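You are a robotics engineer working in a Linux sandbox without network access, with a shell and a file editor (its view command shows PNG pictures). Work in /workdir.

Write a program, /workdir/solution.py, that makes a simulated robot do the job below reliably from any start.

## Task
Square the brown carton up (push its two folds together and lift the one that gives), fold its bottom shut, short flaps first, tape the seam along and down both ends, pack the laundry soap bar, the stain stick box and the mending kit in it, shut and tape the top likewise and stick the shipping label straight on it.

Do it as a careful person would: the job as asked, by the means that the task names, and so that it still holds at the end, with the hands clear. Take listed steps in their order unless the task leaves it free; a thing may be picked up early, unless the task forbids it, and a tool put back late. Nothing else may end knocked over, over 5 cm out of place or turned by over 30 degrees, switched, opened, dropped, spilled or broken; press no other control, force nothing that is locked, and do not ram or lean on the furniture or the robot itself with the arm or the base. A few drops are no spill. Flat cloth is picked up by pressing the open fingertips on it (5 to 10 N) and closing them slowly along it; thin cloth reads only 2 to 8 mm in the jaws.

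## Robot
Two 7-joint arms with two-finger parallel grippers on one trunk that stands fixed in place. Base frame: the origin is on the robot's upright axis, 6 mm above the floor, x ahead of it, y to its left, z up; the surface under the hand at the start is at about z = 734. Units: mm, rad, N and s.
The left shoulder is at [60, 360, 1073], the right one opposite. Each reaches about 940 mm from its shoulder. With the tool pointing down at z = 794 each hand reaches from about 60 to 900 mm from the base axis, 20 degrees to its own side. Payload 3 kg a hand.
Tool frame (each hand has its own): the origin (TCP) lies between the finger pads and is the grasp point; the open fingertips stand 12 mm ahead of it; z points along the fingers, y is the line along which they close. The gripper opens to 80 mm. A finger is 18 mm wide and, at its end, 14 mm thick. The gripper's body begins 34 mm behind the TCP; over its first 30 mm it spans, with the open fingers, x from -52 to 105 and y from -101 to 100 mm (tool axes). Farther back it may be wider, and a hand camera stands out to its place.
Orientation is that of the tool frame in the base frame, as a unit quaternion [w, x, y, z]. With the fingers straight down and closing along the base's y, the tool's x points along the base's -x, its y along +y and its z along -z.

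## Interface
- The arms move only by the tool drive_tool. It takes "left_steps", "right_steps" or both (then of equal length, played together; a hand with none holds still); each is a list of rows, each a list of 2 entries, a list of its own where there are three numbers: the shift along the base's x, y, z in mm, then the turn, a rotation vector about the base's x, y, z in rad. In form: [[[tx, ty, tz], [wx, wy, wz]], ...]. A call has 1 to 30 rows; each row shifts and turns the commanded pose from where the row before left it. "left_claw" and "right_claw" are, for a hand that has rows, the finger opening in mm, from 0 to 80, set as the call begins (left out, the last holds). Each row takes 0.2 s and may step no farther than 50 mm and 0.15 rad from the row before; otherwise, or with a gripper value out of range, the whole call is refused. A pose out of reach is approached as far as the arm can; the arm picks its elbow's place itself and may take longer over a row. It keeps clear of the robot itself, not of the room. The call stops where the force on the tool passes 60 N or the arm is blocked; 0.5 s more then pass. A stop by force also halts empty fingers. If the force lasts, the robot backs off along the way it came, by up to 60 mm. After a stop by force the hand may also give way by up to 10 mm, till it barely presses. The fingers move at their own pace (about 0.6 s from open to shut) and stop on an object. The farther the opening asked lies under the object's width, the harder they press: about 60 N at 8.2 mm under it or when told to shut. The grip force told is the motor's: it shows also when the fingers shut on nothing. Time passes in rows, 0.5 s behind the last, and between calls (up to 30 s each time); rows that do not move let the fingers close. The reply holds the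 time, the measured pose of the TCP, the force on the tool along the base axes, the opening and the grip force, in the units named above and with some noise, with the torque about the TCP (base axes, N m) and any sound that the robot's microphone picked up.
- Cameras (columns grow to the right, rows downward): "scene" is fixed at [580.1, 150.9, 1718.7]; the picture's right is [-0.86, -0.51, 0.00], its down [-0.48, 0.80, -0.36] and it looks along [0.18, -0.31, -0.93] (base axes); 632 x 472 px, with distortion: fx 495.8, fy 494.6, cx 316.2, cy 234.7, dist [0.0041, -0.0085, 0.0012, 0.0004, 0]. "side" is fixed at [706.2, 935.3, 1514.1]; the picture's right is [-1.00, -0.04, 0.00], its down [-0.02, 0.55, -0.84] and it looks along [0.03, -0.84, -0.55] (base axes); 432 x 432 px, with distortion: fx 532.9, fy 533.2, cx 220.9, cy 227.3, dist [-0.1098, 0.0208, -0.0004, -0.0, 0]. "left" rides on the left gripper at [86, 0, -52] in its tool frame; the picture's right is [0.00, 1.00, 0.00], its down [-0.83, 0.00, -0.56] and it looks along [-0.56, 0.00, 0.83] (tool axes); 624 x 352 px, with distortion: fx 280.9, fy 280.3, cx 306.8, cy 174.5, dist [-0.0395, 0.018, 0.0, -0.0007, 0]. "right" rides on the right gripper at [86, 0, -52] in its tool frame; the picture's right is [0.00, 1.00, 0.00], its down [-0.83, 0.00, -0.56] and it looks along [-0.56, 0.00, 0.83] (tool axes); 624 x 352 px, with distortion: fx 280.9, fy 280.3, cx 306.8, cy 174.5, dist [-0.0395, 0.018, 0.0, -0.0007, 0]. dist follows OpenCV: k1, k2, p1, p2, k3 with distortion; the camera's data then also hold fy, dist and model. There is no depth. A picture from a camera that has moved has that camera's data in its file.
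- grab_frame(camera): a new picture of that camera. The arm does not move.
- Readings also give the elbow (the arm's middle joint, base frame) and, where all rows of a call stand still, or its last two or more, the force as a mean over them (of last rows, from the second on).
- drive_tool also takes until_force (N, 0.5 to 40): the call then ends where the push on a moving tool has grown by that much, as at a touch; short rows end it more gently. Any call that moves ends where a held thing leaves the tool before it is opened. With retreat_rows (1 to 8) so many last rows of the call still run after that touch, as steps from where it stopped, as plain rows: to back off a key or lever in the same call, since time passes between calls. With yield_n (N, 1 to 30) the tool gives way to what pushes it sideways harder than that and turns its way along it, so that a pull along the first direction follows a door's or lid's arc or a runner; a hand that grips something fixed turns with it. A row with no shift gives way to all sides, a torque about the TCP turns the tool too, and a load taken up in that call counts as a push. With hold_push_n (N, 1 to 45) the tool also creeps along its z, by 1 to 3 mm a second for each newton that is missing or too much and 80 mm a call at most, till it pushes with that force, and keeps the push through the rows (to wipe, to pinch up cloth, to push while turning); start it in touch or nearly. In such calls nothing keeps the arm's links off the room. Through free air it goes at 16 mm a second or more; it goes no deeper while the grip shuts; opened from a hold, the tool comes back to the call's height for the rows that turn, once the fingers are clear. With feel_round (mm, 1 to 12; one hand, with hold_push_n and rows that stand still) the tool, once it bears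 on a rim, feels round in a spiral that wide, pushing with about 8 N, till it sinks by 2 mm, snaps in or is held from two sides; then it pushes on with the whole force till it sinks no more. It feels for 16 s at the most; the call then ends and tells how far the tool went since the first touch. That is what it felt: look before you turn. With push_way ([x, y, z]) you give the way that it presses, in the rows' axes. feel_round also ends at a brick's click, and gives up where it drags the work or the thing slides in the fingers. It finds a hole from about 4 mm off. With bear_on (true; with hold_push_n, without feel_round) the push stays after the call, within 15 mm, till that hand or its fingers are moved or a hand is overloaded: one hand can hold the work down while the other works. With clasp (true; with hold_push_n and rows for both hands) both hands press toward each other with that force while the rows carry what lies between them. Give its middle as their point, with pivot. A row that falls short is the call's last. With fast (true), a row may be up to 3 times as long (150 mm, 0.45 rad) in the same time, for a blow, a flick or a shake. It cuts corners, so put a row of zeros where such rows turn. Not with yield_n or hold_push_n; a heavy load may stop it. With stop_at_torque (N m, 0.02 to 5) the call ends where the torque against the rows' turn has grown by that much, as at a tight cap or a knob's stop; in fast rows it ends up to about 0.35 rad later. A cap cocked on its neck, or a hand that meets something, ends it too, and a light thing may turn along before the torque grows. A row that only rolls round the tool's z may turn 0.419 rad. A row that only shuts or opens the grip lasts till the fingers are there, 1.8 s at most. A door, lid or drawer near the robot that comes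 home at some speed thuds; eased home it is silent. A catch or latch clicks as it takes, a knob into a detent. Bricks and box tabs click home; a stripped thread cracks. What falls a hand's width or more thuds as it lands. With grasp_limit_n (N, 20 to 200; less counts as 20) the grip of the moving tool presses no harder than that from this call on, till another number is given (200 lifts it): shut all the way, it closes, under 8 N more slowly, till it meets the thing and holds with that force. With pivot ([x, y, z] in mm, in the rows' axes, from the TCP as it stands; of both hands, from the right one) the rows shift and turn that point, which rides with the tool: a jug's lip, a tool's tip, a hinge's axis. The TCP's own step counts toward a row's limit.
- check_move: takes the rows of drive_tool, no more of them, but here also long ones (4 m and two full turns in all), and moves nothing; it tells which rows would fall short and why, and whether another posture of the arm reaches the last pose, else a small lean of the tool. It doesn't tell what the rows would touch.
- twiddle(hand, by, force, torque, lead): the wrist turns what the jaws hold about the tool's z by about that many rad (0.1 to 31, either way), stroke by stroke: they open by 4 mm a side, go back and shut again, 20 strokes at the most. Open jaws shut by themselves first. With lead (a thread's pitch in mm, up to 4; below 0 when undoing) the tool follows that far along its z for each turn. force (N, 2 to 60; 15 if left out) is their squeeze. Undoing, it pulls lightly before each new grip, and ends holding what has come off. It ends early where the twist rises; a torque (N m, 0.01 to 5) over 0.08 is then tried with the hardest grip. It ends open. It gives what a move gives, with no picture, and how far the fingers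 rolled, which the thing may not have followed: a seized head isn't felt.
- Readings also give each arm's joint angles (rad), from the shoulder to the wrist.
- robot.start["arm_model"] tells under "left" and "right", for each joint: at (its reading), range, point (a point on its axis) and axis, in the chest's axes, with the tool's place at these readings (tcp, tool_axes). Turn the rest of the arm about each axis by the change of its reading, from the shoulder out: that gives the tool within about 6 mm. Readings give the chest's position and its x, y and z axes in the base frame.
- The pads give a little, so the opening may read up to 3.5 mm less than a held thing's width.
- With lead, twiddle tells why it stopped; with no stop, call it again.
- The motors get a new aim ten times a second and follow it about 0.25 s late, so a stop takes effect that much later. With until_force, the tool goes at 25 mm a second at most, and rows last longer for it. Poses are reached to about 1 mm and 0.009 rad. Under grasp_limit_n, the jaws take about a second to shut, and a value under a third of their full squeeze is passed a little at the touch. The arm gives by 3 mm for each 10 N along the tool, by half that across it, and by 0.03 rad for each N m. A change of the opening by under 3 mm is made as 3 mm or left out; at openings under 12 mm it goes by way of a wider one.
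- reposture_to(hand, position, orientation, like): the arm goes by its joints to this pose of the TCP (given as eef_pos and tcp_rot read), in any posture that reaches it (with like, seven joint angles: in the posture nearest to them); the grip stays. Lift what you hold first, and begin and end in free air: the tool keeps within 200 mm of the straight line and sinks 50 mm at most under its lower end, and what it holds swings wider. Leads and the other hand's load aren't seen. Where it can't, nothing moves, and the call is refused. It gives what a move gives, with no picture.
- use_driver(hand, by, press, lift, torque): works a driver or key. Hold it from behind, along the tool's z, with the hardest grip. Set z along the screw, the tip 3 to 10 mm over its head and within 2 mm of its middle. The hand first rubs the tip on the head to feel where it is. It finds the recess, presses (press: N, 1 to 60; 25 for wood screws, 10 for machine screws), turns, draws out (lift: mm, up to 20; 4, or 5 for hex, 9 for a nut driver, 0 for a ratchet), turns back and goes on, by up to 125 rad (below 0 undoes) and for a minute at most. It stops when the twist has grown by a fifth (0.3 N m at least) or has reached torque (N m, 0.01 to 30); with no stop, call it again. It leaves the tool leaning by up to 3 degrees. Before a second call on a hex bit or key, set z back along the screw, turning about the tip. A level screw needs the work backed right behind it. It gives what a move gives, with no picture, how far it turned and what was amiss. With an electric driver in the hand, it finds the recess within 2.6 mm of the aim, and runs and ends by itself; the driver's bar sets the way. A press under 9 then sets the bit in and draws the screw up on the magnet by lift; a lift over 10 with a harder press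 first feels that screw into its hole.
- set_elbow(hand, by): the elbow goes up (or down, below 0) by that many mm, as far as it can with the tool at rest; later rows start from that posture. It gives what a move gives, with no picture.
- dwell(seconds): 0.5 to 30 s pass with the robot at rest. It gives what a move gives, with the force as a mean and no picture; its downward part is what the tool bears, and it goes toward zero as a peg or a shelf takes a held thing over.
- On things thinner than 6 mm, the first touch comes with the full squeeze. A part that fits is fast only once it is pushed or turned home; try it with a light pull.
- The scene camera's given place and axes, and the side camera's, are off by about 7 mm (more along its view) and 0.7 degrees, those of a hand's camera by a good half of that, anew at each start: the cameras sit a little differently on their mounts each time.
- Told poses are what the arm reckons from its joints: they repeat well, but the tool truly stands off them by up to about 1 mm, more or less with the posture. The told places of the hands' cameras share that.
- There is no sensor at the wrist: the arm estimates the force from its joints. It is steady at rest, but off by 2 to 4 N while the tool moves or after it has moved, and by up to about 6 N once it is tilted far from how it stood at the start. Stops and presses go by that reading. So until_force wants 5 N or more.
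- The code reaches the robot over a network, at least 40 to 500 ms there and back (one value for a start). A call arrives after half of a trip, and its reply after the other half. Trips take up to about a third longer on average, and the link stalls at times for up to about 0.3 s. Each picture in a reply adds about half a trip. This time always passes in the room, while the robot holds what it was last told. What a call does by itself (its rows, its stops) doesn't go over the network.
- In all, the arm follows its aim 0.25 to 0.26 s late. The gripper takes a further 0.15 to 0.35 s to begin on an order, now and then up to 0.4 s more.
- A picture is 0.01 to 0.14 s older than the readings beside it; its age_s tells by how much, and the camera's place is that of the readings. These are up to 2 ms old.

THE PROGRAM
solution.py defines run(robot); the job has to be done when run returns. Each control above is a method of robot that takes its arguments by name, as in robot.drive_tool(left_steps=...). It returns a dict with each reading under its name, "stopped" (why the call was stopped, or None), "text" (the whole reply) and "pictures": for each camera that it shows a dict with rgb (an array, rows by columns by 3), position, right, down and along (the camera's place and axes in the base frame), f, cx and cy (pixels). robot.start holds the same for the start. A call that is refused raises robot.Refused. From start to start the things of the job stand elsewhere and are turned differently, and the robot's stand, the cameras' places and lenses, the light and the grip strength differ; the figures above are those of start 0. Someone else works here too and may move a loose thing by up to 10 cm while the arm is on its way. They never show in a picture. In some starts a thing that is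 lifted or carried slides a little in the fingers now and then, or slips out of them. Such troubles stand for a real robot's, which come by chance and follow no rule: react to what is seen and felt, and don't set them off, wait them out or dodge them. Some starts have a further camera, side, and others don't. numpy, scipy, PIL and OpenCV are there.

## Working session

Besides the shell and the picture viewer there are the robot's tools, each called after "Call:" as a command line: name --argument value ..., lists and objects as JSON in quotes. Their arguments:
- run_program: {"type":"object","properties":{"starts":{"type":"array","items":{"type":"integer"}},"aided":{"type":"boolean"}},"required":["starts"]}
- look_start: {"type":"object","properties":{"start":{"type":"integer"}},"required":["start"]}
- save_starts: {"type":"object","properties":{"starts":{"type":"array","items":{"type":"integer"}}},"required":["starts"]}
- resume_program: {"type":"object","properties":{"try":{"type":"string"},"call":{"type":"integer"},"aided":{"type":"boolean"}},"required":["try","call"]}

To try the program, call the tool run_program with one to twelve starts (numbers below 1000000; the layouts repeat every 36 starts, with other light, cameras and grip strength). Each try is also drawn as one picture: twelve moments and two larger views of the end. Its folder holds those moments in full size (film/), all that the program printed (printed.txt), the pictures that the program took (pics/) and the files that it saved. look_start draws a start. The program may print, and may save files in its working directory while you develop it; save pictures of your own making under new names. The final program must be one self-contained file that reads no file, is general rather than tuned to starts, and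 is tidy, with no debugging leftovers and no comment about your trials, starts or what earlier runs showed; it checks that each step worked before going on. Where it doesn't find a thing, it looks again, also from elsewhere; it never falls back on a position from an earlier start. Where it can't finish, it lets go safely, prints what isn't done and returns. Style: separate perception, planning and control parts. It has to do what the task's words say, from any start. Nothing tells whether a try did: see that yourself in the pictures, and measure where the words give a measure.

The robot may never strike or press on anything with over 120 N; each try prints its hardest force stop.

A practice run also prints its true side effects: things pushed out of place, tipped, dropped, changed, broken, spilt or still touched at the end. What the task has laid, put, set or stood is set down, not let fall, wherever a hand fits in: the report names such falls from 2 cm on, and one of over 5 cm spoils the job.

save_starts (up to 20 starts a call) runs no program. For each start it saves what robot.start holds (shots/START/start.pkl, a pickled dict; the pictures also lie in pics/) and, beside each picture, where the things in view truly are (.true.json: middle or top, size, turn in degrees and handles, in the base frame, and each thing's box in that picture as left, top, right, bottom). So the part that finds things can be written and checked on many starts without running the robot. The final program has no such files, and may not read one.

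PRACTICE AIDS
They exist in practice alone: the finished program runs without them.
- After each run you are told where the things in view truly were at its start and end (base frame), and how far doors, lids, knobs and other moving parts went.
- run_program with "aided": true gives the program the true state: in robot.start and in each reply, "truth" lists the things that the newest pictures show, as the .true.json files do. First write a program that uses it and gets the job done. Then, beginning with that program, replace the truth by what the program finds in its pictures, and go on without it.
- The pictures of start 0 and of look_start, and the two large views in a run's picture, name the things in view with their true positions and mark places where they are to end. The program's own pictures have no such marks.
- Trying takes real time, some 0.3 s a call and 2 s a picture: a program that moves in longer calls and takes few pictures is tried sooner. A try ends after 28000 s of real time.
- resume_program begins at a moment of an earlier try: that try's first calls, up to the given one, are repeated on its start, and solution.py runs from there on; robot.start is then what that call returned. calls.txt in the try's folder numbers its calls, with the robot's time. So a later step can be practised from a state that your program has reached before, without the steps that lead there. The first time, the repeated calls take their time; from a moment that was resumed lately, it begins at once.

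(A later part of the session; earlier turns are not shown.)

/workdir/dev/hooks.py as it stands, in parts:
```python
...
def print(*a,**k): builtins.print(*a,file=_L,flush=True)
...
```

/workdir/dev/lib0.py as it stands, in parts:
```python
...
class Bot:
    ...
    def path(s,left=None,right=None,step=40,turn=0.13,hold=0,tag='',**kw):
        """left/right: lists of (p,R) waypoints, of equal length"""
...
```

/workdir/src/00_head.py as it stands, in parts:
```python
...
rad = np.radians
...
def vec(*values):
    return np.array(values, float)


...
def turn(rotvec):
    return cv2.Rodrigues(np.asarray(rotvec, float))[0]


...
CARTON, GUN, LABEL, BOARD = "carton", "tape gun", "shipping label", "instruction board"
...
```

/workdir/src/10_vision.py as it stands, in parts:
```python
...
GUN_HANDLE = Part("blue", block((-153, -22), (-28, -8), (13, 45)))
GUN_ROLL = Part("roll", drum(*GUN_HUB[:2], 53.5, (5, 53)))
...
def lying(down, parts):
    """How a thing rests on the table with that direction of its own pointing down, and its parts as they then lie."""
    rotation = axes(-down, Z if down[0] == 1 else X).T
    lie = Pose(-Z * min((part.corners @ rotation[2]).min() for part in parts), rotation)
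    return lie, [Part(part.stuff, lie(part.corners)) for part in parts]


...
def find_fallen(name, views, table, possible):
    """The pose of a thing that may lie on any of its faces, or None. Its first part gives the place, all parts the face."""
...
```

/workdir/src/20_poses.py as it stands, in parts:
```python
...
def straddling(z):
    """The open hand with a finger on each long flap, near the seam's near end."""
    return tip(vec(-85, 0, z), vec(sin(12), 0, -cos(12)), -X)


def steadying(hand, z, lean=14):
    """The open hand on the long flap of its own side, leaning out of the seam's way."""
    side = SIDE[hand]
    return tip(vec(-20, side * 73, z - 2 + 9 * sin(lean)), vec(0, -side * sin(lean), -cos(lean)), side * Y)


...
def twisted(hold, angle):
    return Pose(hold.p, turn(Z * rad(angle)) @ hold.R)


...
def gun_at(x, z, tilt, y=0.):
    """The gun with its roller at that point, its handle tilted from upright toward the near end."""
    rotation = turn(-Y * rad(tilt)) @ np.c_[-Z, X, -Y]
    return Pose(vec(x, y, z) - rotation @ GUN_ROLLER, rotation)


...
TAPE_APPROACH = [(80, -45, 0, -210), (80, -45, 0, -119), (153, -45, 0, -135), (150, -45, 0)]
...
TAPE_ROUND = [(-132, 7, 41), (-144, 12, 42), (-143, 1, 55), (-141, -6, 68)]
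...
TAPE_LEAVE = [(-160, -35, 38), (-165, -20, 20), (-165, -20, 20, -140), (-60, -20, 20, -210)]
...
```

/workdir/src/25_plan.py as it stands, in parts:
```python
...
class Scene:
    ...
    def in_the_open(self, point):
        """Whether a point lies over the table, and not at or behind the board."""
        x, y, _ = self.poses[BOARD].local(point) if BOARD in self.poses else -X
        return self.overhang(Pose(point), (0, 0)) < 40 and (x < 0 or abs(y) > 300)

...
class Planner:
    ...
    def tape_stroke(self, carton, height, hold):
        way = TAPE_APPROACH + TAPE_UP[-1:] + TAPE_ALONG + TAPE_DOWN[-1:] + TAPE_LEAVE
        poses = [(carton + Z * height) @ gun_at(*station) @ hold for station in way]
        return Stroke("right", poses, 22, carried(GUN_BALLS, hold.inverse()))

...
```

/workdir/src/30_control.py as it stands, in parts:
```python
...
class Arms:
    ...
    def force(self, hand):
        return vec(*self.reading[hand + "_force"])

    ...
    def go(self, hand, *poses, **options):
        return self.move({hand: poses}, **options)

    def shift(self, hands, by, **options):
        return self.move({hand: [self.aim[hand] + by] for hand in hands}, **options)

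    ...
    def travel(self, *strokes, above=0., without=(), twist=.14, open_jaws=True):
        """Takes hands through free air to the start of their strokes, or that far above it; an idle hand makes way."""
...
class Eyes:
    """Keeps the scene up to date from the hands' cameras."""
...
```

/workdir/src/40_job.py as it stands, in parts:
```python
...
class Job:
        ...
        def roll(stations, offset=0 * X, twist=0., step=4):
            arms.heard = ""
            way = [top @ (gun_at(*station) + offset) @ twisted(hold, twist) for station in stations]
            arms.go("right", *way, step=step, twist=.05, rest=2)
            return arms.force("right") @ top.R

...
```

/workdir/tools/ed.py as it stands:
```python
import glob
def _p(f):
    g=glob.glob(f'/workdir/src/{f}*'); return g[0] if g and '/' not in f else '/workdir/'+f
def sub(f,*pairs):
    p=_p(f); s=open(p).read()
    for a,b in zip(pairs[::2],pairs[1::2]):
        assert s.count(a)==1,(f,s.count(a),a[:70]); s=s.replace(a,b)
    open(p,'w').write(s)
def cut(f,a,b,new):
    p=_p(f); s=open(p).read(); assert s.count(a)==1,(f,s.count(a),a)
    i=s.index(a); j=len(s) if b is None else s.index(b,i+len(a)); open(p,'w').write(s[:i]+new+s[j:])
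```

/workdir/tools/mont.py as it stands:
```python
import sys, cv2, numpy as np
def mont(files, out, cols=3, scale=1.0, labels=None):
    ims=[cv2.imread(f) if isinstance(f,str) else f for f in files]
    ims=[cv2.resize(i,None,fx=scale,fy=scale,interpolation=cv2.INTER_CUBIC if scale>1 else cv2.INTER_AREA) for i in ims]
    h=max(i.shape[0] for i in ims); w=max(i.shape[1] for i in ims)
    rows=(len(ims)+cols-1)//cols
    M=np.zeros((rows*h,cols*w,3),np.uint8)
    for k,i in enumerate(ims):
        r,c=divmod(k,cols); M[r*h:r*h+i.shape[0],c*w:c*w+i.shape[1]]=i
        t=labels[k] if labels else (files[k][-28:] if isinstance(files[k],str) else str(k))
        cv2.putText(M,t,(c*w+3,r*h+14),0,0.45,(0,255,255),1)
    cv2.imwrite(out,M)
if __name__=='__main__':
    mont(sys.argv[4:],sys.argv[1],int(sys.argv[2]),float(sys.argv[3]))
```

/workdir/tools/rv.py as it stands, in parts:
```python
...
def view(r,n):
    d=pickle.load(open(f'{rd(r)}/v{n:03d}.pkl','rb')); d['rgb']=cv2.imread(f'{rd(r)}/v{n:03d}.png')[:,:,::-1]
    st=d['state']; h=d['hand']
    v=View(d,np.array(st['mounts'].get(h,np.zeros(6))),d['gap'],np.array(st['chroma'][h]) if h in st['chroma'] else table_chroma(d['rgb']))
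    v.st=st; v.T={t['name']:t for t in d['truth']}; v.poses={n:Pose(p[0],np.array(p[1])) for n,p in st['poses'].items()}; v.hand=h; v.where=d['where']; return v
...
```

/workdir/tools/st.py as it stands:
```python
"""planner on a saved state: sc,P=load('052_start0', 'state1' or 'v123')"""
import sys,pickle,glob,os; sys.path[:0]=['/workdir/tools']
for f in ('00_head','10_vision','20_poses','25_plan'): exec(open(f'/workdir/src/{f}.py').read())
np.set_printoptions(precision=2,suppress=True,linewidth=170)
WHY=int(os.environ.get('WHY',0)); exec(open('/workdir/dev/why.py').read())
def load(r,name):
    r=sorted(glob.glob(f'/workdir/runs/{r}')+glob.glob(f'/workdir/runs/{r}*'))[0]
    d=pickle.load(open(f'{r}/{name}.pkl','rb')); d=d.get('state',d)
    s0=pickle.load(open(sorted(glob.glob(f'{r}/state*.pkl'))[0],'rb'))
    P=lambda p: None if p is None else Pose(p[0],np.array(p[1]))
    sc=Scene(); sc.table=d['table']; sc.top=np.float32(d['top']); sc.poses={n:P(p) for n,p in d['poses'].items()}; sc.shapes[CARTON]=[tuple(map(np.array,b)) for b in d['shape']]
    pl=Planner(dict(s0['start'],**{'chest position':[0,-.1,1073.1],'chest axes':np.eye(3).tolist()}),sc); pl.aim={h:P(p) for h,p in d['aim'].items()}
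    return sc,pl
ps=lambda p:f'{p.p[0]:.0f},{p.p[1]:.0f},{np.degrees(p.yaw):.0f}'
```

View /tmp/m.png

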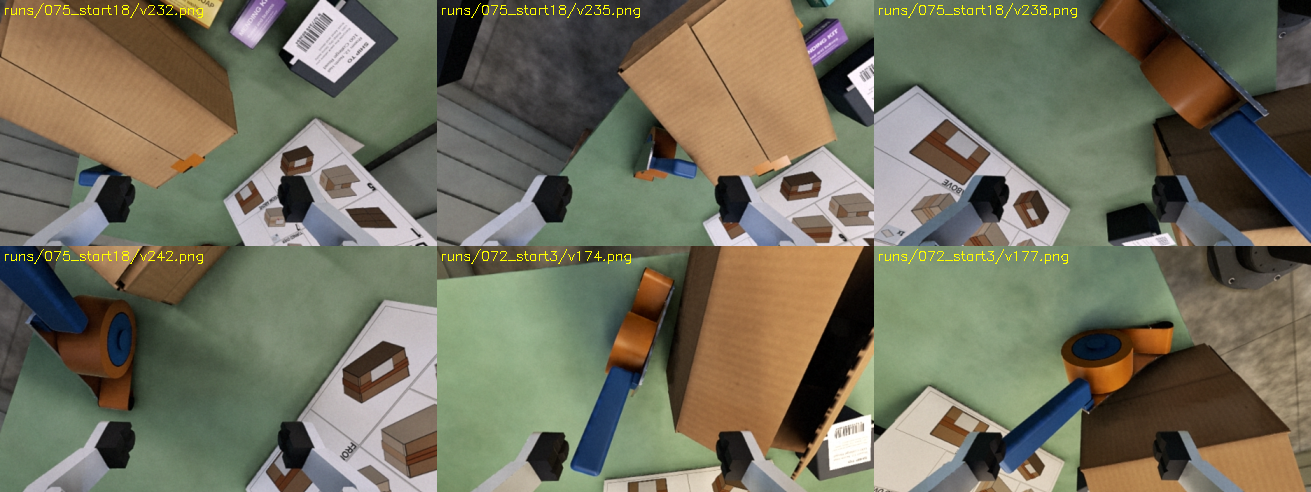

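```bash
cd /workdir && sed -n '120,154p;268,352p;495,540p' src/10_vision.py; cat tools/tg.py; cat tools/rv.py
```

```text
def coverage(parts, views):
    """The evidence inside the parts' silhouettes, summed over the views."""
    total = 0.
    for view, stuff in itertools.product(views, {part.stuff for part in parts}):
        image = view.evidence(stuff)
        outlines = [view.project(part.corners) for part in parts if part.stuff == stuff]
        low = np.clip(np.vstack(outlines).min(0), 0, image.shape[::-1]).astype(int)
        high = np.clip(np.vstack(outlines).max(0) + 1, 0, image.shape[::-1]).astype(int)
        window = image[low[1]:high[1], low[0]:high[0]]
        if window.size:
            mask = np.zeros(window.shape, np.uint8)
            for outline in outlines:
                cv2.fillConvexPoly(mask, cv2.convexHull(np.int32(8 * (outline - low))), 1, shift=3)
            total += cv2.mean(window, mask)[0] * cv2.countNonZero(mask)
    return total


def search(model, guesses, steps, views):
    """The model's values that cover the most evidence, climbing from the best guesses."""
    def score(values):
        return coverage(model(values), views)

    def climb(values):
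        best = score(values)
        for scale in (1, .5, .25):
            moves = [sign * scale * move for move in np.diag(steps) if move.any() for sign in (1, -1)]
            for _ in range(20):
                scores = [score(values + move) for move in moves]
                if max(scores) <= best:
                    break
                values, best = values + moves[int(np.argmax(scores))], max(scores)
        return values

    return max(map(climb, sorted(np.array(guesses, float), key=score, reverse=True)[:4]), key=score)

PARTS = {CARTON: flat_carton_parts(), GUN: GUN_PARTS, LABEL: FEEDER_PARTS, **{name: good_parts(name) for name in GOODS}}


def lying(down, parts):
    """How a thing rests on the table with that direction of its own pointing down, and its parts as they then lie."""
    rotation = axes(-down, Z if down[0] == 1 else X).T
    lie = Pose(-Z * min((part.corners @ rotation[2]).min() for part in parts), rotation)
    return lie, [Part(part.stuff, lie(part.corners)) for part in parts]


# The ways in which a thing may lie after a fall. The gun: on its back, on its roller, or with its plate hiding most of the roll.
FALLEN = {SOAP: [lying(Y, PARTS[SOAP]), lying(X, PARTS[SOAP])],
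          KIT: [lying(Y, PARTS[KIT]), lying(X, PARTS[KIT])],
          STICK: [lying(X, PARTS[STICK])],
          GUN: [lying(vec(-.362, .932, 0), [GUN_HANDLE, GUN_ROLL]), lying(vec(-.117, -.993, 0), [GUN_HANDLE, GUN_ROLL]),
                lying(vec(-.06, 0, 1), [GUN_HANDLE, Part("roll", GUN_ROLL.corners[GUN_ROLL.corners[:, 1] > 15])])]}


def locate(parts, guesses, views, table, step=8., least=.45):
    """The pose on the table at which the parts match the views, or None."""
    def model(values):
        return placed(parts, values, table)

    if not len(guesses):
        return None
    size = np.ptp(np.vstack([part.corners for part in parts]), axis=0).max()
    rough = search(model, guesses, (step, step, 2 * step / size), views)
    found = fit(model, rough, vec(15, 15, .2), views)
    if found.support < least or found.count < 14 or filled(model(found.values), views) < .25:
        return None
    return flat(found.values[0], found.values[1], table, found.values[2])


def guesses_at(points, anchor, yaws):
    """Poses at which a thing's point anchor lies at one of the points."""
    return [(*(point - turn(Z * yaw) @ anchor)[:2], yaw) for point in points for yaw in rad(yaws)]


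def find_flat_carton(views, table):
    middles = [point for view in views for point in view.blobs("brown", table + 10, 2)]
    guesses = guesses_at(middles, Y * (LEFT_FOLD + RIGHT_FOLD) / 2, np.arange(-45, 46, 15))
    return locate(flat_carton_parts(), guesses, views, table, 20.)


# How a thing is looked for: its colours with their heights, the point of it that shows them, and its possible turns.
CLUES = {SOAP: ({"yellow": 20}, 0 * X, range(0, 180, 20)),
         STICK: ({"teal": 20}, 0 * X, range(0, 180, 20)),
         KIT: ({"purple": 20}, 0 * X, range(0, 180, 20)),
         GUN: ({"blue": GUN_HUB[2]}, GUN_HUB, range(-180, 180, 6)),
         LABEL: ({"white": FEEDER_HEIGHT, "dark": 45}, 0 * X, range(-60, 61, 15))}


def sightings(views, colour, z, possible):
    """The possible places, at height z, of each view's largest patches of a colour."""
    return [point for view in views for point in list(filter(possible, view.blobs(colour, z, 10)))[:3]]


def find(name, views, table, possible):
    """The pose of a thing lying as usual on the table at a possible place, or None."""
    if name == CARTON:
        return find_flat_carton(views, table)
    colours, anchor, yaws = CLUES[name]
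    points = [point for colour, height in colours.items() for point in sightings(views, colour, table + height, possible)]
    return locate(PARTS[name], guesses_at(points, anchor, yaws), views, table, least=.35 if name == GUN else .45)


def find_fallen(name, views, table, possible):
    """The pose of a thing that may lie on any of its faces, or None. Its first part gives the place, all parts the face."""
    colour, = CLUES[name][0]
    found = [(.55, None)]
    for lie, parts in [(Pose(0 * X), PARTS[name])] + FALLEN[name]:
        def climb(points, yaws):
            return search(lambda values: placed(parts[:1], values, table), guesses_at(points, middle, yaws), (8, 8, .1), views)

        middle = parts[0].corners.mean(0)
        points = sightings(views, colour, table + middle[2], possible)
        if points:
            x, y, yaw = climb(points, range(0, 360, 10))
            for end in (0, 180) if name == GUN else [0]:
                rough = climb([flat(x, y, table, yaw)(middle)], [np.degrees(yaw) + end])
                values, support, count = fit(lambda values: placed(parts, values, table), rough, vec(8, 8, .1), views)
                score = support + .5 * filled(placed(parts[:1], values, table), views) + .05 * (parts is PARTS[name])
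                found.append((score * (count > 14), flat(*values[:2], table, values[2]) @ lie))
    return max(found, key=lambda entry: entry[0])[1]

def tape_cover(views, carton, height):
    """The shares of the seam and of the top of each end whose tint, in some view, differs from the card beside them."""
    def stands_out(view, grid, normal):
        colours = np.log(view.at(view.rgb, grid) + .02)
        orange = colours[..., 0] - colours[..., 2]
        gain = np.median(orange[:, abs(across) < 20], 1) - np.median(orange[:, abs(across) > 20], 1)
        facing = unit(view.camera.p - grid.mean((0, 1))) @ carton.R @ normal > .3
        return (np.abs(gain) > .15) & (view.at(view.seen, grid).min(1) > .99) & facing

    across = np.r_[-62:-40:3, -12:13:3, 41:63:3]
    lines = [(Z, (-115, 0, height), (115, 0, height))] + [
        (end * X, (end * HALF_LONG, 0, height - 12), (end * HALF_LONG, 0, height - 34)) for end in (-1, 1)]
    grids = [(carton(np.linspace(first, last, 24)[:, None] + across[:, None] * Y), normal) for normal, first, last in lines]
    return [np.any([stands_out(view, grid, normal) for view in views], 0).mean() for grid, normal in grids]


def morph(image, operation, width):
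    return cv2.morphologyEx(np.float32(image), operation, cv2.getStructuringElement(cv2.MORPH_ELLIPSE, (width, width)))


def patches(mask, grid):
    """The grid's points in each solid patch of the mask, the largest patch first."""
    count, labels = cv2.connectedComponents(np.uint8(morph(morph(mask, cv2.MORPH_CLOSE, 7), cv2.MORPH_OPEN, 9)))
    return sorted((grid[labels == label] for label in range(1, count)), key=len, reverse=True)


def seen_in_carton(name, view, carton):
    """Where a view into the open carton shows that good: points 2 mm apart, in the carton's frame.

    The boxes differ from the card by their hue, the soap by being a sharply bright patch of its own shape.
    """
    def shaped_like_soap(points):
        short, long = sorted(cv2.minAreaRect(np.float32(points[:, :2]))[1])
        return 26 < short < 60 and 80 < long < 110 and 4 * len(points) > .85 * short * long

    grid = np.stack(np.meshgrid(np.arange(-120, 121, 2.), np.arange(-90, 91, 2.), [42]), -1)[:, :, 0]
    red, green, blue = np.moveaxis(np.log(view.at(view.rgb, carton(grid)) + .03), -1, 0)
    masks = {STICK: green > red + .1, KIT: np.minimum(blue, red + .3) > green + .1}
    if name == SOAP:
        warm = morph(masks[STICK] | masks[KIT], cv2.MORPH_CLOSE, 15) == 0
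        found = [patch for level in np.median(red) + np.arange(.2, 1.5, .05)
                 for patch in patches(warm & (red > level), grid) if shaped_like_soap(patch)]
        found = [patch for patch in found if sum(np.linalg.norm(other.mean(0) - patch.mean(0)) < 8 for other in found) > 4]
    else:
        found = [patch for patch in patches(masks[name], grid) if len(patch) > 250]
    return found[0] if found else grid[0, :0]
from rv import *
import rv,sys,time,glob,re,st
src=open('/workdir/src/10_vision.py').read(); i=src.index('def find_fallen'); j=src.index('def ground_map')
exec(src[i:j].replace('    return max(found','    global SC; SC=np.round([f[0] for f in found[1:]],2)\n    return max(found'))
def go(run,ns,name,single=True):
    vs=[view(run,n) for n in ns]; vs=[v[0] if isinstance(v,tuple) else v for v in vs]
    sc,P=st.load(run,'state1' if ns[0]<14 else f'v{ns[0]:03d}')
    for sel in [[v] for v in vs]*single+[vs]:
        t=time.time(); p=find_fallen(name,sel,sc.table,sc.in_the_open); print(run,name[:5],len(sel),p and (p(0,0,29).round(),round(np.degrees(p.yaw)),p.R[2].round(1)),SC,f'{time.time()-t:.1f}s')
if __name__=='__main__':
    go('064_start0',[136,139,142],GUN); go('066_start11',[127,130,133],GUN)
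    for s in (0,3,4,7,8,9):
        for n in (GUN,*GOODS): go(f'063_start{s}',[4,8,12] if n==GUN else [3,7,11],n,False)
"""load views of a run"""
import sys,pickle,glob; sys.path[:0]=['/workdir/tools']
from mont import mont
for f in ('00_head','10_vision','20_poses'): exec(open(f'/workdir/src/{f}.py').read())
np.set_printoptions(precision=1,suppress=True,linewidth=170)
def rd(r): return sorted(glob.glob(f'/workdir/runs/{r}')+glob.glob(f'/workdir/runs/{r}*'))[0]
def view(r,n):
    d=pickle.load(open(f'{rd(r)}/v{n:03d}.pkl','rb')); d['rgb']=cv2.imread(f'{rd(r)}/v{n:03d}.png')[:,:,::-1]
    st=d['state']; h=d['hand']
    v=View(d,np.array(st['mounts'].get(h,np.zeros(6))),d['gap'],np.array(st['chroma'][h]) if h in st['chroma'] else table_chroma(d['rgb']))
    v.st=st; v.T={t['name']:t for t in d['truth']}; v.poses={n:Pose(p[0],np.array(p[1])) for n,p in st['poses'].items()}; v.hand=h; v.where=d['where']; return v
def img(v): return np.uint8(np.clip(v.raw*255,0,255))[:,:,::-1].copy()
def draw(v,models,im=None):
    if im is None: im=img(v)
    for parts in models:
        w,s,n,st=silhouette(parts,v)
        for p in s: cv2.circle(im,tuple(np.int32(p*8)),6,(0,0,255),-1,cv2.LINE_AA,3)
    return im
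def at(parts,P): return [Part(p.stuff,P(p.corners)) for p in parts]
```

```bash
cd /workdir && cat > /tmp/e.py <<'E'
from ed import *
sub('10_vision','''The gun: on its back, on its roller, or with its plate hiding most of the roll.''','''The gun: on one of three edges, or with its plate hiding most of the roll.''',
'''          GUN: [lying(vec(-.362, .932, 0), [GUN_HANDLE, GUN_ROLL]), lying(vec(-.117, -.993, 0), [GUN_HANDLE, GUN_ROLL]),
                lying(''','''          GUN: [lying(turn(Z * rad(edge)) @ X, [GUN_HANDLE, GUN_ROLL]) for edge in (111, -97, 38)]
          + [lying(''')
E
./py /tmp/e.py; cat > tools/tg2.py <<'E'
from tg import *
import os
for d in sorted(glob.glob('/workdir/runs/*')):
    if not any(os.path.basename(d).startswith(a) for a in sys.argv[1:]) or not os.path.exists(d+'/log.txt'): continue
    L=open(d+'/log.txt').read().split('\n'); r=os.path.basename(d)
    for k,l in enumerate(L):
        if 'find_fallen tape' in l and 'PIC' in L[k-1]:
            n=int(re.match(r'\[(\d+)',L[k-1])[1]); v=view(r,n); t=v.T.get('blue tape gun'); sc,P=st.load(r,f'v{n:03d}')
            p=find_fallen(GUN,[v],sc.table,sc.in_the_open)
            print(r,n,t and (np.round(t['centre']-Z*sc.table),round(t['yaw']),round(t.get('tilt',0))),'->',p and (p(0,0,29).round()-Z*round(sc.table),p.R[2].round(1)),' '.join(f'{x:.2f}' for x in sys.modules['tg'].SC))
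E
./py tools/tg2.py 064 066 069 07 2>&1 | sed 's/array//g; s/\. *,/,/g; s/  */ /g' | cut -c1-150
```

```text
069_start0 167 (([ 767, -561, 29.]), 12, 0) -> (([ 766, -561, 29.]), ([0, 0, 1.])) 1.23 0.98 0.35 0.44 0.52 0.49 -0.00 0.00 1.07 1.08
069_start0 173 (([ 767, -561, 29.]), 12, 0) -> (([ 765, -562, 29.]), ([0, 0, 1.])) 0.73 1.18 0.65 0.74 0.84 0.82 0.10 0.00 0.84 0.96
069_start15 277 (([ 971, -421, 27.]), -83, 176) -> None 0.00 0.00 0.00 0.00 0.00 0.00
069_start15 280 None -> (([ 941, -437, 47.]), ([ 0.4, -0.9, 0. ])) 0.73 1.07 1.13 0.76 0.00 0.00
069_start15 286 (([ 971, -421, 27.]), -83, 176) -> (([1007, -415, 29.]), ([0, 0, 1.])) 0.52 0.58 0.51 0.45 0.00 -0.00
072_start1 26 (([ 643, -380, 28.]), 9, 0) -> (([ 641, -379, 29.]), ([0, 0, 1.])) 1.03 1.39 0.53 0.46 0.52 0.53 0.40 -0.00 1.08 1.12
072_start1 32 (([ 643, -380, 28.]), 9, 0) -> (([ 641, -380, 29.]), ([0, 0, 1.])) 1.22 0.72 0.67 0.80 0.84 0.88 0.10 0.00 0.98 0.86
072_start14 145 (([ 734, -609, 29.]), 3, 0) -> (([ 732, -610, 29.]), ([0, 0, 1.])) 1.42 0.96 0.52 0.49 0.48 0.45 0.00 0.06 0.84 0.86
072_start14 151 (([ 734, -609, 29.]), 3, 0) -> (([ 730, -607, 29.]), ([0, 0, 1.])) 0.70 1.27 0.86 0.67 0.87 0.81 0.00 0.00 1.01 0.87
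072_start14 705 (([ 735, -512, 29.]), -51, 0) -> (([ 735, -511, 29.]), ([0, 0, 1.])) 0.84 1.34 0.66 0.53 0.62 0.77 0.13 0.00 0.89 0.99
072_start14 711 (([ 735, -512, 29.]), -51, 0) -> (([ 732, -509, 29.]), ([0, 0, 1.])) 1.07 1.31 0.52 0.53 0.56 0.57 0.00 0.00 1.14 1.18
072_start18 212 None -> None -0.00 0.00 0.00 0.00 0.00 0.00 0.00 0.00 -0.00 0.00
072_start18 215 None -> None 0.00 0.00 -0.00 0.00 0.00 0.00 -0.00 -0.00 0.00 0.00
072_start18 218 (([ 948, -456, 27.]), 153, 176) -> None -0.00 -0.00 -0.00 -0.00 -0.00 -0.00 0.00 -0.00 -0.00 -0.00
072_start18 221 (([ 948, -456, 27.]), 153, 176) -> None 0.00 0.00 0.00 0.00 -0.00 0.00 0.00 -0.00 0.00 0.00
072_start18 224 None -> None 0.00 -0.00 0.00 0.00 0.00 0.00 0.00 0.00 0.00 0.00
072_start18 227 (([ 948, -456, 27.]), 153, 176) -> None -0.00 -0.00 -0.00 -0.00 -0.00 -0.00 0.00 -0.00 -0.00 -0.00
072_start18 230 None -> None 0.00 0.00 -0.00 0.00 0.00 0.00 0.00 0.00 0.00 0.00
072_start21 238 (([ 669, -658, 28.]), -10, 0) -> (([ 667, -658, 29.]), ([0, 0, 1.])) 1.30 1.38 0.54 0.53 0.54 0.42 0.30 -0.04 1.04 1.08
072_start21 244 (([ 669, -658, 28.]), -10, 0) -> (([ 666, -656, 29.]), ([0, 0, 1.])) 0.66 1.17 0.75 0.61 0.77 0.66 0.08 0.00 1.05 0.89
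072_start3 174 (([ 750, -279, 87.]), 157, 90) -> (([ 752, -284, 90.]), ([-0.8, -0.6, 0. ])) 0.66 0.00 0.78 1.03 0.74 0.00 1.08 0.85 0.00 0.00
072_start3 180 None -> (([ 918, -480, 48.]), ([ 0.4, -0.9, 0. ])) 0.00 0.00 0.72 0.00 0.00 0.00 0.64 0.68 0.00 0.00
072_start3 183 (([ 750, -279, 87.]), 157, 90) -> (([ 752, -282, 90.]), ([-0.8, -0.6, 0. ])) 0.00 0.00 0.71 0.00 0.70 0.00 0.83 0.66 0.00 0.00
072_start3 189 (([ 750, -279, 87.]), 157, 90) -> (([ 750, -282, 90.]), ([-0.8, -0.6, 0. ])) 0.00 0.00 0.00 0.00 0.00 0.00 0.71 1.13 0.00 0.00
072_start3 192 (([ 750, -279, 87.]), 157, 90) -> (([ 755, -282, 90.]), ([-0.8, -0.6, 0. ])) 0.65 0.00 0.80 0.00 0.76 0.00 0.81 0.00 0.00 0.00
072_start3 198 (([ 749, -279, 87.]), 157, 90) -> (([ 753, -283, 90.]), ([-0.8, -0.6, 0. ])) 0.00 0.00 0.00 0.00 0.00 0.67 0.84 0.00 0.00 0.00
072_start3 201 (([ 749, -279, 87.]), 157, 90) -> (([ 751, -283, 90.]), ([-0.8, -0.6, 0. ])) 0.61 0.00 0.00 1.03 0.00 0.00 1.10 0.53 0.00 0.00
072_start3 207 None -> (([ 917, -484, 47.]), ([0.1, 1, 0. ])) 0.00 0.00 0.00 0.00 0.85 0.00 0.75 0.67 0.00 0.00
072_start3 211 None -> (([ 750, -279, 90.]), ([-0.8, -0.6, 0. ])) 0.00 0.00 0.00 0.00 0.00 0.00 0.92 0.72 0.00 0.00
072_start3 214 (([ 749, -279, 87.]), 157, 90) -> (([ 745, -259, 48.]), ([ 0.4, -0.9, 0. ])) 0.68 0.00 0.75 0.00 0.64 0.00 0.00 0.00 0.00 0.00
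072_start3 220 None -> (([ 940, -503, 47.]), ([0.1, 1, 0. ])) 0.00 0.00 0.75 0.00 0.82 0.00 0.77 0.73 0.00 0.00
072_start3 223 (([ 749, -279, 87.]), 157, 90) -> (([ 751, -284, 90.]), ([-0.8, -0.6, 0. ])) 0.00 0.00 0.00 0.74 0.86 0.74 0.90 0.66 0.00 0.00
072_start3 229 (([ 749, -279, 87.]), 157, 90) -> (([ 794, -292, 48.]), ([ 0.4, -0.9, 0. ])) 0.00 0.00 0.00 0.94 0.00 0.00 0.54 0.77 0.00 0.00
074_start18 200 (([ 710, -600, 29.]), 13, 0) -> (([ 708, -600, 29.]), ([0, 0, 1.])) 1.45 0.98 0.38 0.46 0.47 0.52 0.40 -0.00 1.14 1.12
074_start18 206 (([ 710, -600, 29.]), 13, 0) -> (([ 707, -599, 29.]), ([0, 0, 1.])) 0.74 1.27 0.64 0.76 0.79 0.80 0.10 0.00 0.87 0.97
075_start18 175 (([ 684, -416, 29.]), -37, 0) -> (([ 683, -414, 29.]), ([0, 0, 1.])) 0.93 1.34 0.53 0.46 0.54 0.49 0.41 -0.00 0.99 0.90
075_start18 181 (([ 684, -416, 29.]), -37, 0) -> (([ 682, -413, 29.]), ([0, 0, 1.])) 0.96 1.34 0.47 0.49 0.53 0.43 0.25 -0.00 1.17 1.11
075_start18 226 (([ 612, -270, 87.]), -68, 90) -> (([ 731, -119, 25.]), ([ 0.1, 0, -1. ])) 0.00 0.85 0.87 0.72 0.87 0.66 0.89 0.00 0.90 0.00
075_start18 232 None -> None 
075_start18 235 (([ 612, -270, 87.]), -68, 90) -> (([ 781, -275, 47.]), ([0.1, 1, 0. ])) 0.73 0.55 0.61 0.68 0.64 0.74 0.69 -0.00 0.64 0.72
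075_start18 242 (([ 612, -270, 87.]), -68, 90) -> (([ 449, -207, 48.]), ([ 0.4, -0.9, 0. ])) 0.00 0.00 0.92 0.00 0.91 0.00 0.86 0.00 0.00 0.91
```

```bash
cd /workdir && ./py tools/mont.py /tmp/m.png 3 .7 runs/072_start18/v{212,218,221,227}.png runs/075_start18/v{226,229}.png; ./py -c "
from st import *
sc,P=load('072_start18','v218'); print(sc.poses[BOARD].p,np.degrees(sc.poses[BOARD].yaw),sc.poses[GUN].p,sc.top.reshape(-1,2).round()[::3].tolist(), sc.in_the_open(vec(1000,-480,760)),sc.in_the_open(vec(948,-456,760)))
sc,P=load('075_start18','v226'); print(sc.poses[GUN].p)"; grep -h -B1 "!! Slipped" runs/0{63,64,66,69,72,74,75}*/log.txt | grep "^\[" | sed -E 's/ q[-0-9.,]+//g; s/: the held.*//' | cut -c1-130 | grep "|r"
```

```text
[ 963.31 -240.    741.27] 0.7275923390269522 [ 815.6  -286.7   741.27] [[1230.0, 156.0], [710.0, 504.0], [482.0, 504.0], [514.0, -868.0], [806.0, -900.0], [1230.0, 120.0]] False True
[ 572.2  -255.3   741.27]
[131] 363s _cross<travel  |r 755,-455,1036 F-2,-0,-2 g0.0/46.2 heard: thud stopped in row 17 (right hand)
[121] 386s _cross<travel  |r 804,-384,1122 F-0,1,0 g0.0/29.7 heard: thud stopped in row 24 (right hand)
[385] 920s take_good<pack_good  |r 660,67,811 F2,0,-1 g51.2 stopped in row 4 (right hand)
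[163] 455s _cross<travel  |r 722,-586,815 F1,-2,-2 g0.0/46.3 stopped in row 23 (right hand)
[273] 670s _cross<travel  |r 732,-483,1020 F-2,-3,-0 g0.0/20.9 stopped in row 25 (right hand)
[23] 48s move_gun<make_room  |r 609,-397,854 F2,1,-0 g0.0/44.4 stopped in row 5 (right hand)
[141] 449s _cross<travel  |r 674,-640,870 F2,0,-1 g0.0/16.2 stopped in row 20 (right hand)
[332] 849s take_good<pack_good  |r 536,-38,817 F-0,-3,-2 g43.8 stopped in row 4 (right hand)
[701] 1645s _cross<travel  |r 658,-568,885 F0,1,-1 g0.0/23.2 stopped in row 17 (right hand)
[124] 368s swing_to<fold_long_flaps  |r 627,-350,1015 F0,-5,5 g13.2/13.0 stopped in row 27 (right hand)
[207] 536s roll<run_tape  |r 816,-287,1067 F1,1,-1 g0.0/15.5 heard: thud stopped in row 13 (right hand)
[234] 642s _cross<travel  |r 654,-645,892 F1,-0,2 g0.0/17.4 stopped in row 8 (right hand)
[169] 494s roll<run_tape  |r 791,-246,1082 F1,1,1 g0.0/27.7 heard: thud stopped in row 6 (right hand)
[195] 519s run_tape<tape  |r 667,-615,845 F-2,-0,0 g0.0/15.1 stopped in row 5 (right hand)
[171] 490s _cross<travel  |r 651,-466,970 F0,2,2 g0.0/15.1 stopped in row 14 (right hand)
[222] 599s _cross<travel  |r 572,-255,984 F0,0,0 g0.0/16.3 stopped in row 10 (right hand)
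```

View /tmp/m.png

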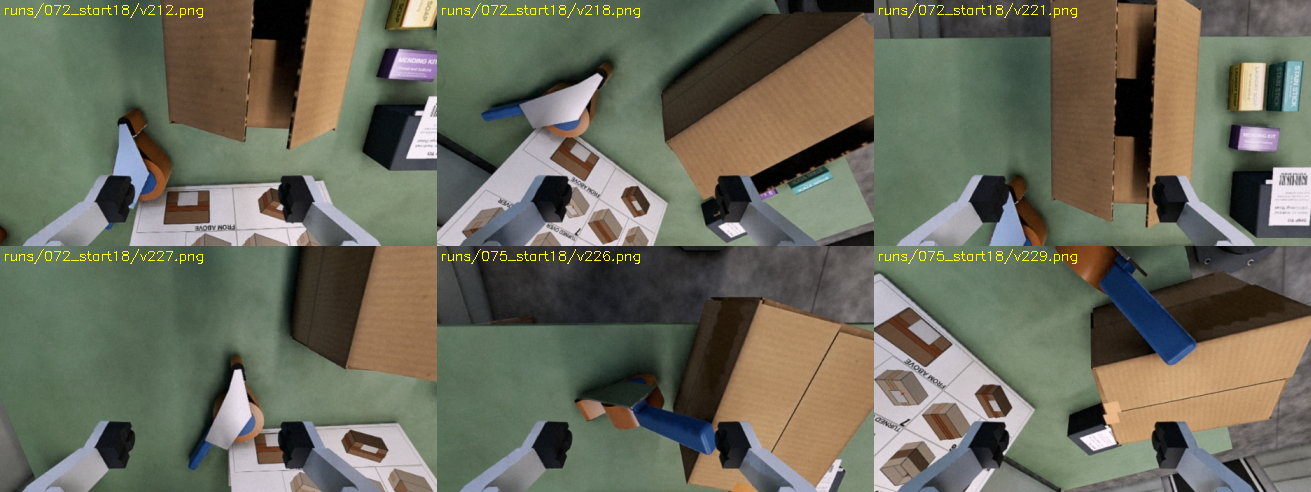

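```bash
cd /workdir && sed -n '354,404p' src/10_vision.py; sed -n '/def blobs/,/^$/p' src/10_vision.py; cat > dev/x1.py <<'E'

def _rt(self, height, hold):
    arms, top, gap = self.arms, self.carton + Z * height, self.arms.gap("right")
    print('lean',np.degrees(np.arcsin(hold.R[0,2])))
    def roll(stations, offset=0 * X, twist=0., step=4, rate=.05):
        arms.heard = ""
        way = [top @ (gun_at(*station) + offset) @ twisted(hold, twist) for station in stations]
        arms.go("right", *way, step=step, twist=rate, rest=2)
        print('   @',stations[-1],twist,(arms.force("right") @ top.R).round(1),vec(*arms.reading['right_moment'])@top.R,arms.heard)
        return arms.force("right") @ top.R
    def pried():
        return np.degrees((arms.gap("right") - gap) / 20)
    arms.shift(["right"], 90 * Z, step=20)
    arms.travel(self.planner.tape_stroke(self.carton, height, hold), without=[GUN], twist=.11, open_jaws=False)
    roll(TAPE_APPROACH, step=25)
    free = roll(TAPE_APPROACH[-1:])
    for back in (1,2.5,4.5):
        roll([(136,-45,0)],twist=back)
        roll([(136,-45,0)],twist=-4,rate=.149)
        if 'rip' in arms.heard: break
    else:
        for tw in (3,5,8,11,14,17):
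            roll([(136,-38,0)],twist=-tw); 
            if 'rip' in arms.heard: break
            roll([(136,-46,0)],twist=-tw)
            if 'rip' in arms.heard: break
    roll([(136,-45,0)],twist=-3)
    for z in (-30,-15,-3): roll([(136,z,0)],twist=-3)
    for s in [(132,6,0),(122,10,0),(112,9,0),(100,7,-3),(85,7,-5),(70,7,-5)]: roll([s],twist=-min(pried(),12))
    arms.go("left", top @ straddling(15), top @ (straddling(40) + 80 * Y), top @ steadying("left", 25), step=20)
    arms.go("left", top @ steadying("left", -9), step=5, rest=2)
    for s in [(40,7,-5),(0,7,-5),(-60,7,0),(-118,7,0),(-120,7,20),(-120,7,40)]: roll([s],step=7)
    for s in TAPE_ROUND: roll([s])
    for tw in (0,2,4,7,10,14):
        roll([(-136,-9,68)],twist=tw)
        if 'rip' in arms.heard: break
    roll([(-136,-28,68)],twist=tw*1.2+1); roll([(-136,-47,68)],twist=tw*1.2+1)
    for t in (55,46,42,39,36,33):
        roll([(-133,-47,t)],twist=min(pried(),8))
        if "snap" in arms.heard: break
    roll(TAPE_LEAVE[:1])
    roll(TAPE_LEAVE[1:], step=25)
Job.run_tape=_rt
_tp=Eyes.taped
Eyes.taped=lambda s,h: _tp(s,h) or True
E
./build from=074_start18:5 last=5 extra=dev/x1.py
```

```text
def ground_map(views, colour, points):
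    """The share of the views seeing each point that show the colour there."""
    seeing = sum(view.at(view.seen, points) for view in views)
    return sum(view.at(view.colours[colour], points) for view in views) / np.maximum(seeing, 1)


def ground_grid(table):
    return np.stack(np.meshgrid(np.arange(250, 1300, 4.), np.arange(-900, 700, 4.), [table]), -1)[:, :, 0]


def find_table_top(views, table):
    """The convex outline of the table's top as far as it is seen, or None."""
    grid = ground_grid(table)
    top = cv2.morphologyEx(np.uint8(ground_map(views, "lit table", grid) > .3), cv2.MORPH_OPEN, np.ones((9, 9)))
    _, patches, stats, _ = cv2.connectedComponentsWithStats(top)
    large = (stats[:, cv2.CC_STAT_AREA] > 2500)[patches] & (top > 0)
    return cv2.convexHull(np.float32(grid[large][:, :2])) if large.any() else None


def find_board(views, table):
    """The middle of the foot of the instruction board, x toward its back, or None."""
    grid = ground_grid(table)[::2]
    top = ground_map(views, "table", grid)
    white = ground_map(views, "white", grid) + ground_map(views, "pale", grid) > .5

    def run(mask, first, last):
        return np.all([np.roll(mask, -k, 1) for k in range(first, last)], 0)

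    def members(angle):
        depth = points[:, :2] @ (np.cos(angle), np.sin(angle))
        near = np.abs(depth[:, None] - depth) < 7
        return near[np.argmax(near.sum(1))]

    points = grid[run(top > .3, -8, -3) & run(~white, -1, 0) & run(white, 0, 2) & run(top < .2, 2, 30)]
    if len(points) < 15:
        return None
    line = points[max(map(members, rad(np.arange(-40, 41))), key=np.sum)]
    slope = np.polyfit(line[:, 1], line[:, 0], 1)[0]
    return flat(*line.mean(0), -np.arctan(slope))


def in_sight(name, pose, views):
    corners = pose(np.vstack([part.corners for part in PARTS[name]]))
    return any(view.at(view.seen, corners).mean() > .6 for view in views)


def track(name, pose, views):
    """The thing's exact pose if it still lies about where it was, else None."""
    found = fit(lambda values: placed(PARTS[name], values, pose.p[2]), (*pose.p[:2], pose.yaw), vec(3, 3, .05), views)
    return flat(*found.values[:2], pose.p[2], found.values[2]) if found.support > .6 and found.count > 20 else None

    def blobs(self, colour, z, most=3):
        """Where the largest patches of a colour lie, if they are at height z."""
        mask = cv2.morphologyEx(self.colours[colour].astype(np.uint8), cv2.MORPH_OPEN, np.ones((3, 3)))
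        _, _, stats, middles = cv2.connectedComponentsWithStats(cv2.dilate(mask, np.ones((5, 5))))
        order = 1 + np.argsort(-stats[1:, cv2.CC_STAT_AREA])[:most]
        return [self.on_level(middles[k], z) for k in order if stats[k, cv2.CC_STAT_AREA] > 90]

resume 074_start18 call 95
```

Call:
resume_program --try "074_start18" --call 95 --aided true

```text
start 18: the program ran to its end; ended at 445 s after 67 calls; force stops 0; side effects: none; picture: runs/076_start18/film.png
truly, at the start (base frame, mm): brown carton middle [677.0, -153.0, 742.0], turned -90.0 degrees; laundry soap bar middle [595.0, 46.0, 758.0], turned 0.0 degrees; brown carton inside top [632.0, -154.0, 829.0], turned -90.0 degrees; stain stick box middle [595.0, 126.0, 759.0], turned 0.0 degrees; mending kit middle [703.0, 74.0, 755.0], turned 86.0 degrees; shipping label middle [805.0, 102.0, 816.0], turned -90.0 degrees; brown carton back bottom flap middle [584.0, -324.0, 752.0], turned to 0.0 degrees (shut 90.0, open 0.0); brown carton back wall middle [678.0, -323.0, 752.0], turned to 178.0 degrees (shut 90.0, open 0.0); brown carton front bottom flap middle [583.0, -154.0, 742.0], turned to 0.0 degrees (shut 90.0, open 0.0); brown carton left bottom flap middle [586.0, -119.0, 749.0], turned to 0.0 degrees (shut 90.0, open 0.0); brown carton left wall middle [676.0, -118.0, 749.0], turned to 2.0 degrees (shut 90.0, open 0.0); brown carton back top flap middle [772.0, -323.0, 752.0], turned to 0.0 degrees (shut 90.0, open 0.0); brown carton front top flap middle [770.0, -153.0, 742.0], turned to 0.0 degrees (shut 90.0, open 0.0); brown carton left top flap middle [766.0, -118.0, 749.0], turned to 0.0 degrees (shut 90.0, open 0.0); blue tape gun middle [704.0,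 -589.0, 770.0], turned 10.0 degrees; label feeder middle [831.0, 103.0, 778.0], turned -90.0 degrees
truly, at the end (base frame, mm): brown carton middle [603.0, -207.0, 877.0], turned -15.0 degrees; laundry soap bar middle [595.0, 46.0, 758.0], turned 0.0 degrees; brown carton inside top [625.0, -123.0, 922.0], turned -15.0 degrees; stain stick box middle [595.0, 126.0, 759.0], turned 0.0 degrees; mending kit middle [703.0, 74.0, 755.0], turned 86.0 degrees; shipping label middle [805.0, 102.0, 816.0], turned -90.0 degrees; brown carton right bottom flap middle [705.0, -143.0, 924.0], turned to 90.5 degrees (shut 90.0, open 0.0); brown carton right wall middle [746.0, -155.0, 877.0], turned to 87.7 degrees (shut 90.0, open 0.0); brown carton back bottom flap middle [645.0, -74.0, 954.0], turned to 53.4 degrees (shut 90.0, open 0.0); brown carton front bottom flap middle [612.0, -173.0, 954.0], turned to 53.4 degrees (shut 90.0, open 0.0); brown carton back wall middle [654.0, -41.0, 877.0], turned to 92.3 degrees (shut 90.0, open 0.0); brown carton right top flap middle [746.0, -155.0, 787.0], turned to 0.0 degrees (shut 90.0, open 0.0); brown carton left bottom flap middle [552.0, -105.0, 923.0], turned to 90.7 degrees (shut 90.0, open 0.0); brown carton back top flap middle [654.0, -41.0, 783.0], turned to 0.6 degrees (shut 90.0, open 0.0); brown carton front top flap middle [603.0, -206.0, 783.0], turned to 1.2 degrees (shut 90.0, open 0.0); brown carton left wall middle [511.0, -93.0, 877.0], turned to 87.7 degrees (shut 90.0, open 0.0)
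truly, parts that move: brown carton back bottom flap turns from 90 (shut) to 0 (open) degrees: 0 at the start, 0 to 90.3 on the way, 53.4 at the end; brown carton back wall turns from 90 (shut) to 0 (open) degrees: 178 at the start, 92.2 to 178 on the way, 92.3 at the end; brown carton front bottom flap turns from 90 (shut) to 0 (open) degrees: 0 at the start, 0 to 90.3 on the way, 53.4 at the end; brown carton left bottom flap turns from 90 (shut) to 0 (open) degrees: 0 at the start, 0 to 90.7 on the way, 90.7 at the end; brown carton left wall turns from 90 (shut) to 0 (open) degrees: 2 at the start, 2 to 87.8 on the way, 87.7 at the end; brown carton back top flap turns from 90 (shut) to 0 (open) degrees: 0 at the start, 0 to 1.6 on the way, 0.6 at the end; brown carton front top flap turns from 90 (shut) to 0 (open) degrees: 0 at the start, 0 to 1.5 on the way, 1.2 at the end; brown carton left top flap turns from 90 (shut) to 0 (open) degrees: 0 at the start, 0 to 0 on the way, -0 at the end
ALL DONE sim 444s real 117s
```

```bash
cd /workdir && cat > tools/rl.sh <<'E'
#!/bin/bash
awk '/^\[.*roll/{match($0,/ g[0-9.]+/); g=substr($0,RSTART,RLENGTH)} /^   @|cover|!!|^lean/{print $0 g}' $(./last)/log.txt | sed -E 's/([0-9]\.[0-9][0-9])[0-9]+/\1/g; s/  +/ /g; s/heard://' | cut -c1-90
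E
chmod +x tools/rl.sh; tools/rl.sh
```

```text
lean 14.99
 !! Slipped stopped in row 26 (right hand): the held thing left the tool; the commanded po
 tape_cover -> (0.50 0.00 0.00) 
```

```bash
cd /workdir && sed -i 's/^Eyes.taped=.*/Eyes.taped=lambda s,h: _tp(s,h) or bool(_FIN)\n_FIN=[]/; s/^    roll(TAPE_LEAVE\[:1\])/    _FIN.append(1); roll(TAPE_LEAVE[:1])/' dev/x1.py && ./build from=074_start18:5 last=5 extra=dev/x1.py
```

```text
resume 074_start18 call 95
```

Call:
resume_program --try "074_start18" --call 95 --aided true

```text
start 18: the program ran to its end; ended at 484 s after 86 calls; force stops 0; side effects: none; picture: runs/077_start18/film.png
truly, at the start (base frame, mm): brown carton middle [677.0, -153.0, 742.0], turned -90.0 degrees; laundry soap bar middle [595.0, 46.0, 758.0], turned 0.0 degrees; brown carton inside top [632.0, -154.0, 829.0], turned -90.0 degrees; stain stick box middle [595.0, 126.0, 759.0], turned 0.0 degrees; mending kit middle [703.0, 74.0, 755.0], turned 86.0 degrees; shipping label middle [805.0, 102.0, 816.0], turned -90.0 degrees; brown carton back bottom flap middle [584.0, -324.0, 752.0], turned to 0.0 degrees (shut 90.0, open 0.0); brown carton back wall middle [678.0, -323.0, 752.0], turned to 178.0 degrees (shut 90.0, open 0.0); brown carton front bottom flap middle [583.0, -154.0, 742.0], turned to 0.0 degrees (shut 90.0, open 0.0); brown carton left bottom flap middle [586.0, -119.0, 749.0], turned to 0.0 degrees (shut 90.0, open 0.0); brown carton left wall middle [676.0, -118.0, 749.0], turned to 2.0 degrees (shut 90.0, open 0.0); brown carton back top flap middle [772.0, -323.0, 752.0], turned to 0.0 degrees (shut 90.0, open 0.0); brown carton front top flap middle [770.0, -153.0, 742.0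], turned to 0.0 degrees (shut 90.0, open 0.0); brown carton left top flap middle [766.0, -118.0, 749.0], turned to 0.0 degrees (shut 90.0, open 0.0); blue tape gun middle [704.0, -589.0, 770.0], turned 10.0 degrees; label feeder middle [831.0, 103.0, 778.0], turned -90.0 degrees
truly, at the end (base frame, mm): brown carton middle [323.0, -187.0, 2.0], turned -121.0 degrees; laundry soap bar middle [597.0, 47.0, 758.0], turned 0.0 degrees; stain stick box middle [595.0, 126.0, 759.0], turned 0.0 degrees; mending kit middle [703.0, 74.0, 755.0], turned 86.0 degrees; shipping label middle [805.0, 102.0, 816.0], turned -90.0 degrees
truly, parts that move: brown carton back bottom flap turns from 90 (shut) to 0 (open) degrees: 0 at the start, 0 to 90.3 on the way, 43.9 at the end; brown carton back wall turns from 90 (shut) to 0 (open) degrees: 178 at the start, 92.2 to 178 on the way, 92.3 at the end; brown carton front bottom flap turns from 90 (shut) to 0 (open) degrees: 0 at the start, 0 to 90.3 on the way, 53.1 at the end; brown carton left bottom flap turns from 90 (shut) to 0 (open) degrees: 0 at the start, 0 to 90.7 on the way, 90.4 at the end; brown carton left wall turns from 90 (shut) to 0 (open) degrees: 2 at the start, 2 to 87.8 on the way, 87.7 at the end; brown carton back top flap turns from 90 (shut) to 0 (open) degrees: 0 at the start, 0 to 10 on the way, 0.8 at the end; brown carton front top flap turns from 90 (shut) to 0 (open) degrees: 0 at the start, 0 to 1.5 on the way, 1.3 at the end; brown carton left top flap turns from 90 (shut) to 0 (open) degrees: 0 at the start, 0 to 0 on the way, -0 at the end
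FAILED step 5 call 181: Failure the carton does not stand as it should sim 483s real 234s
```

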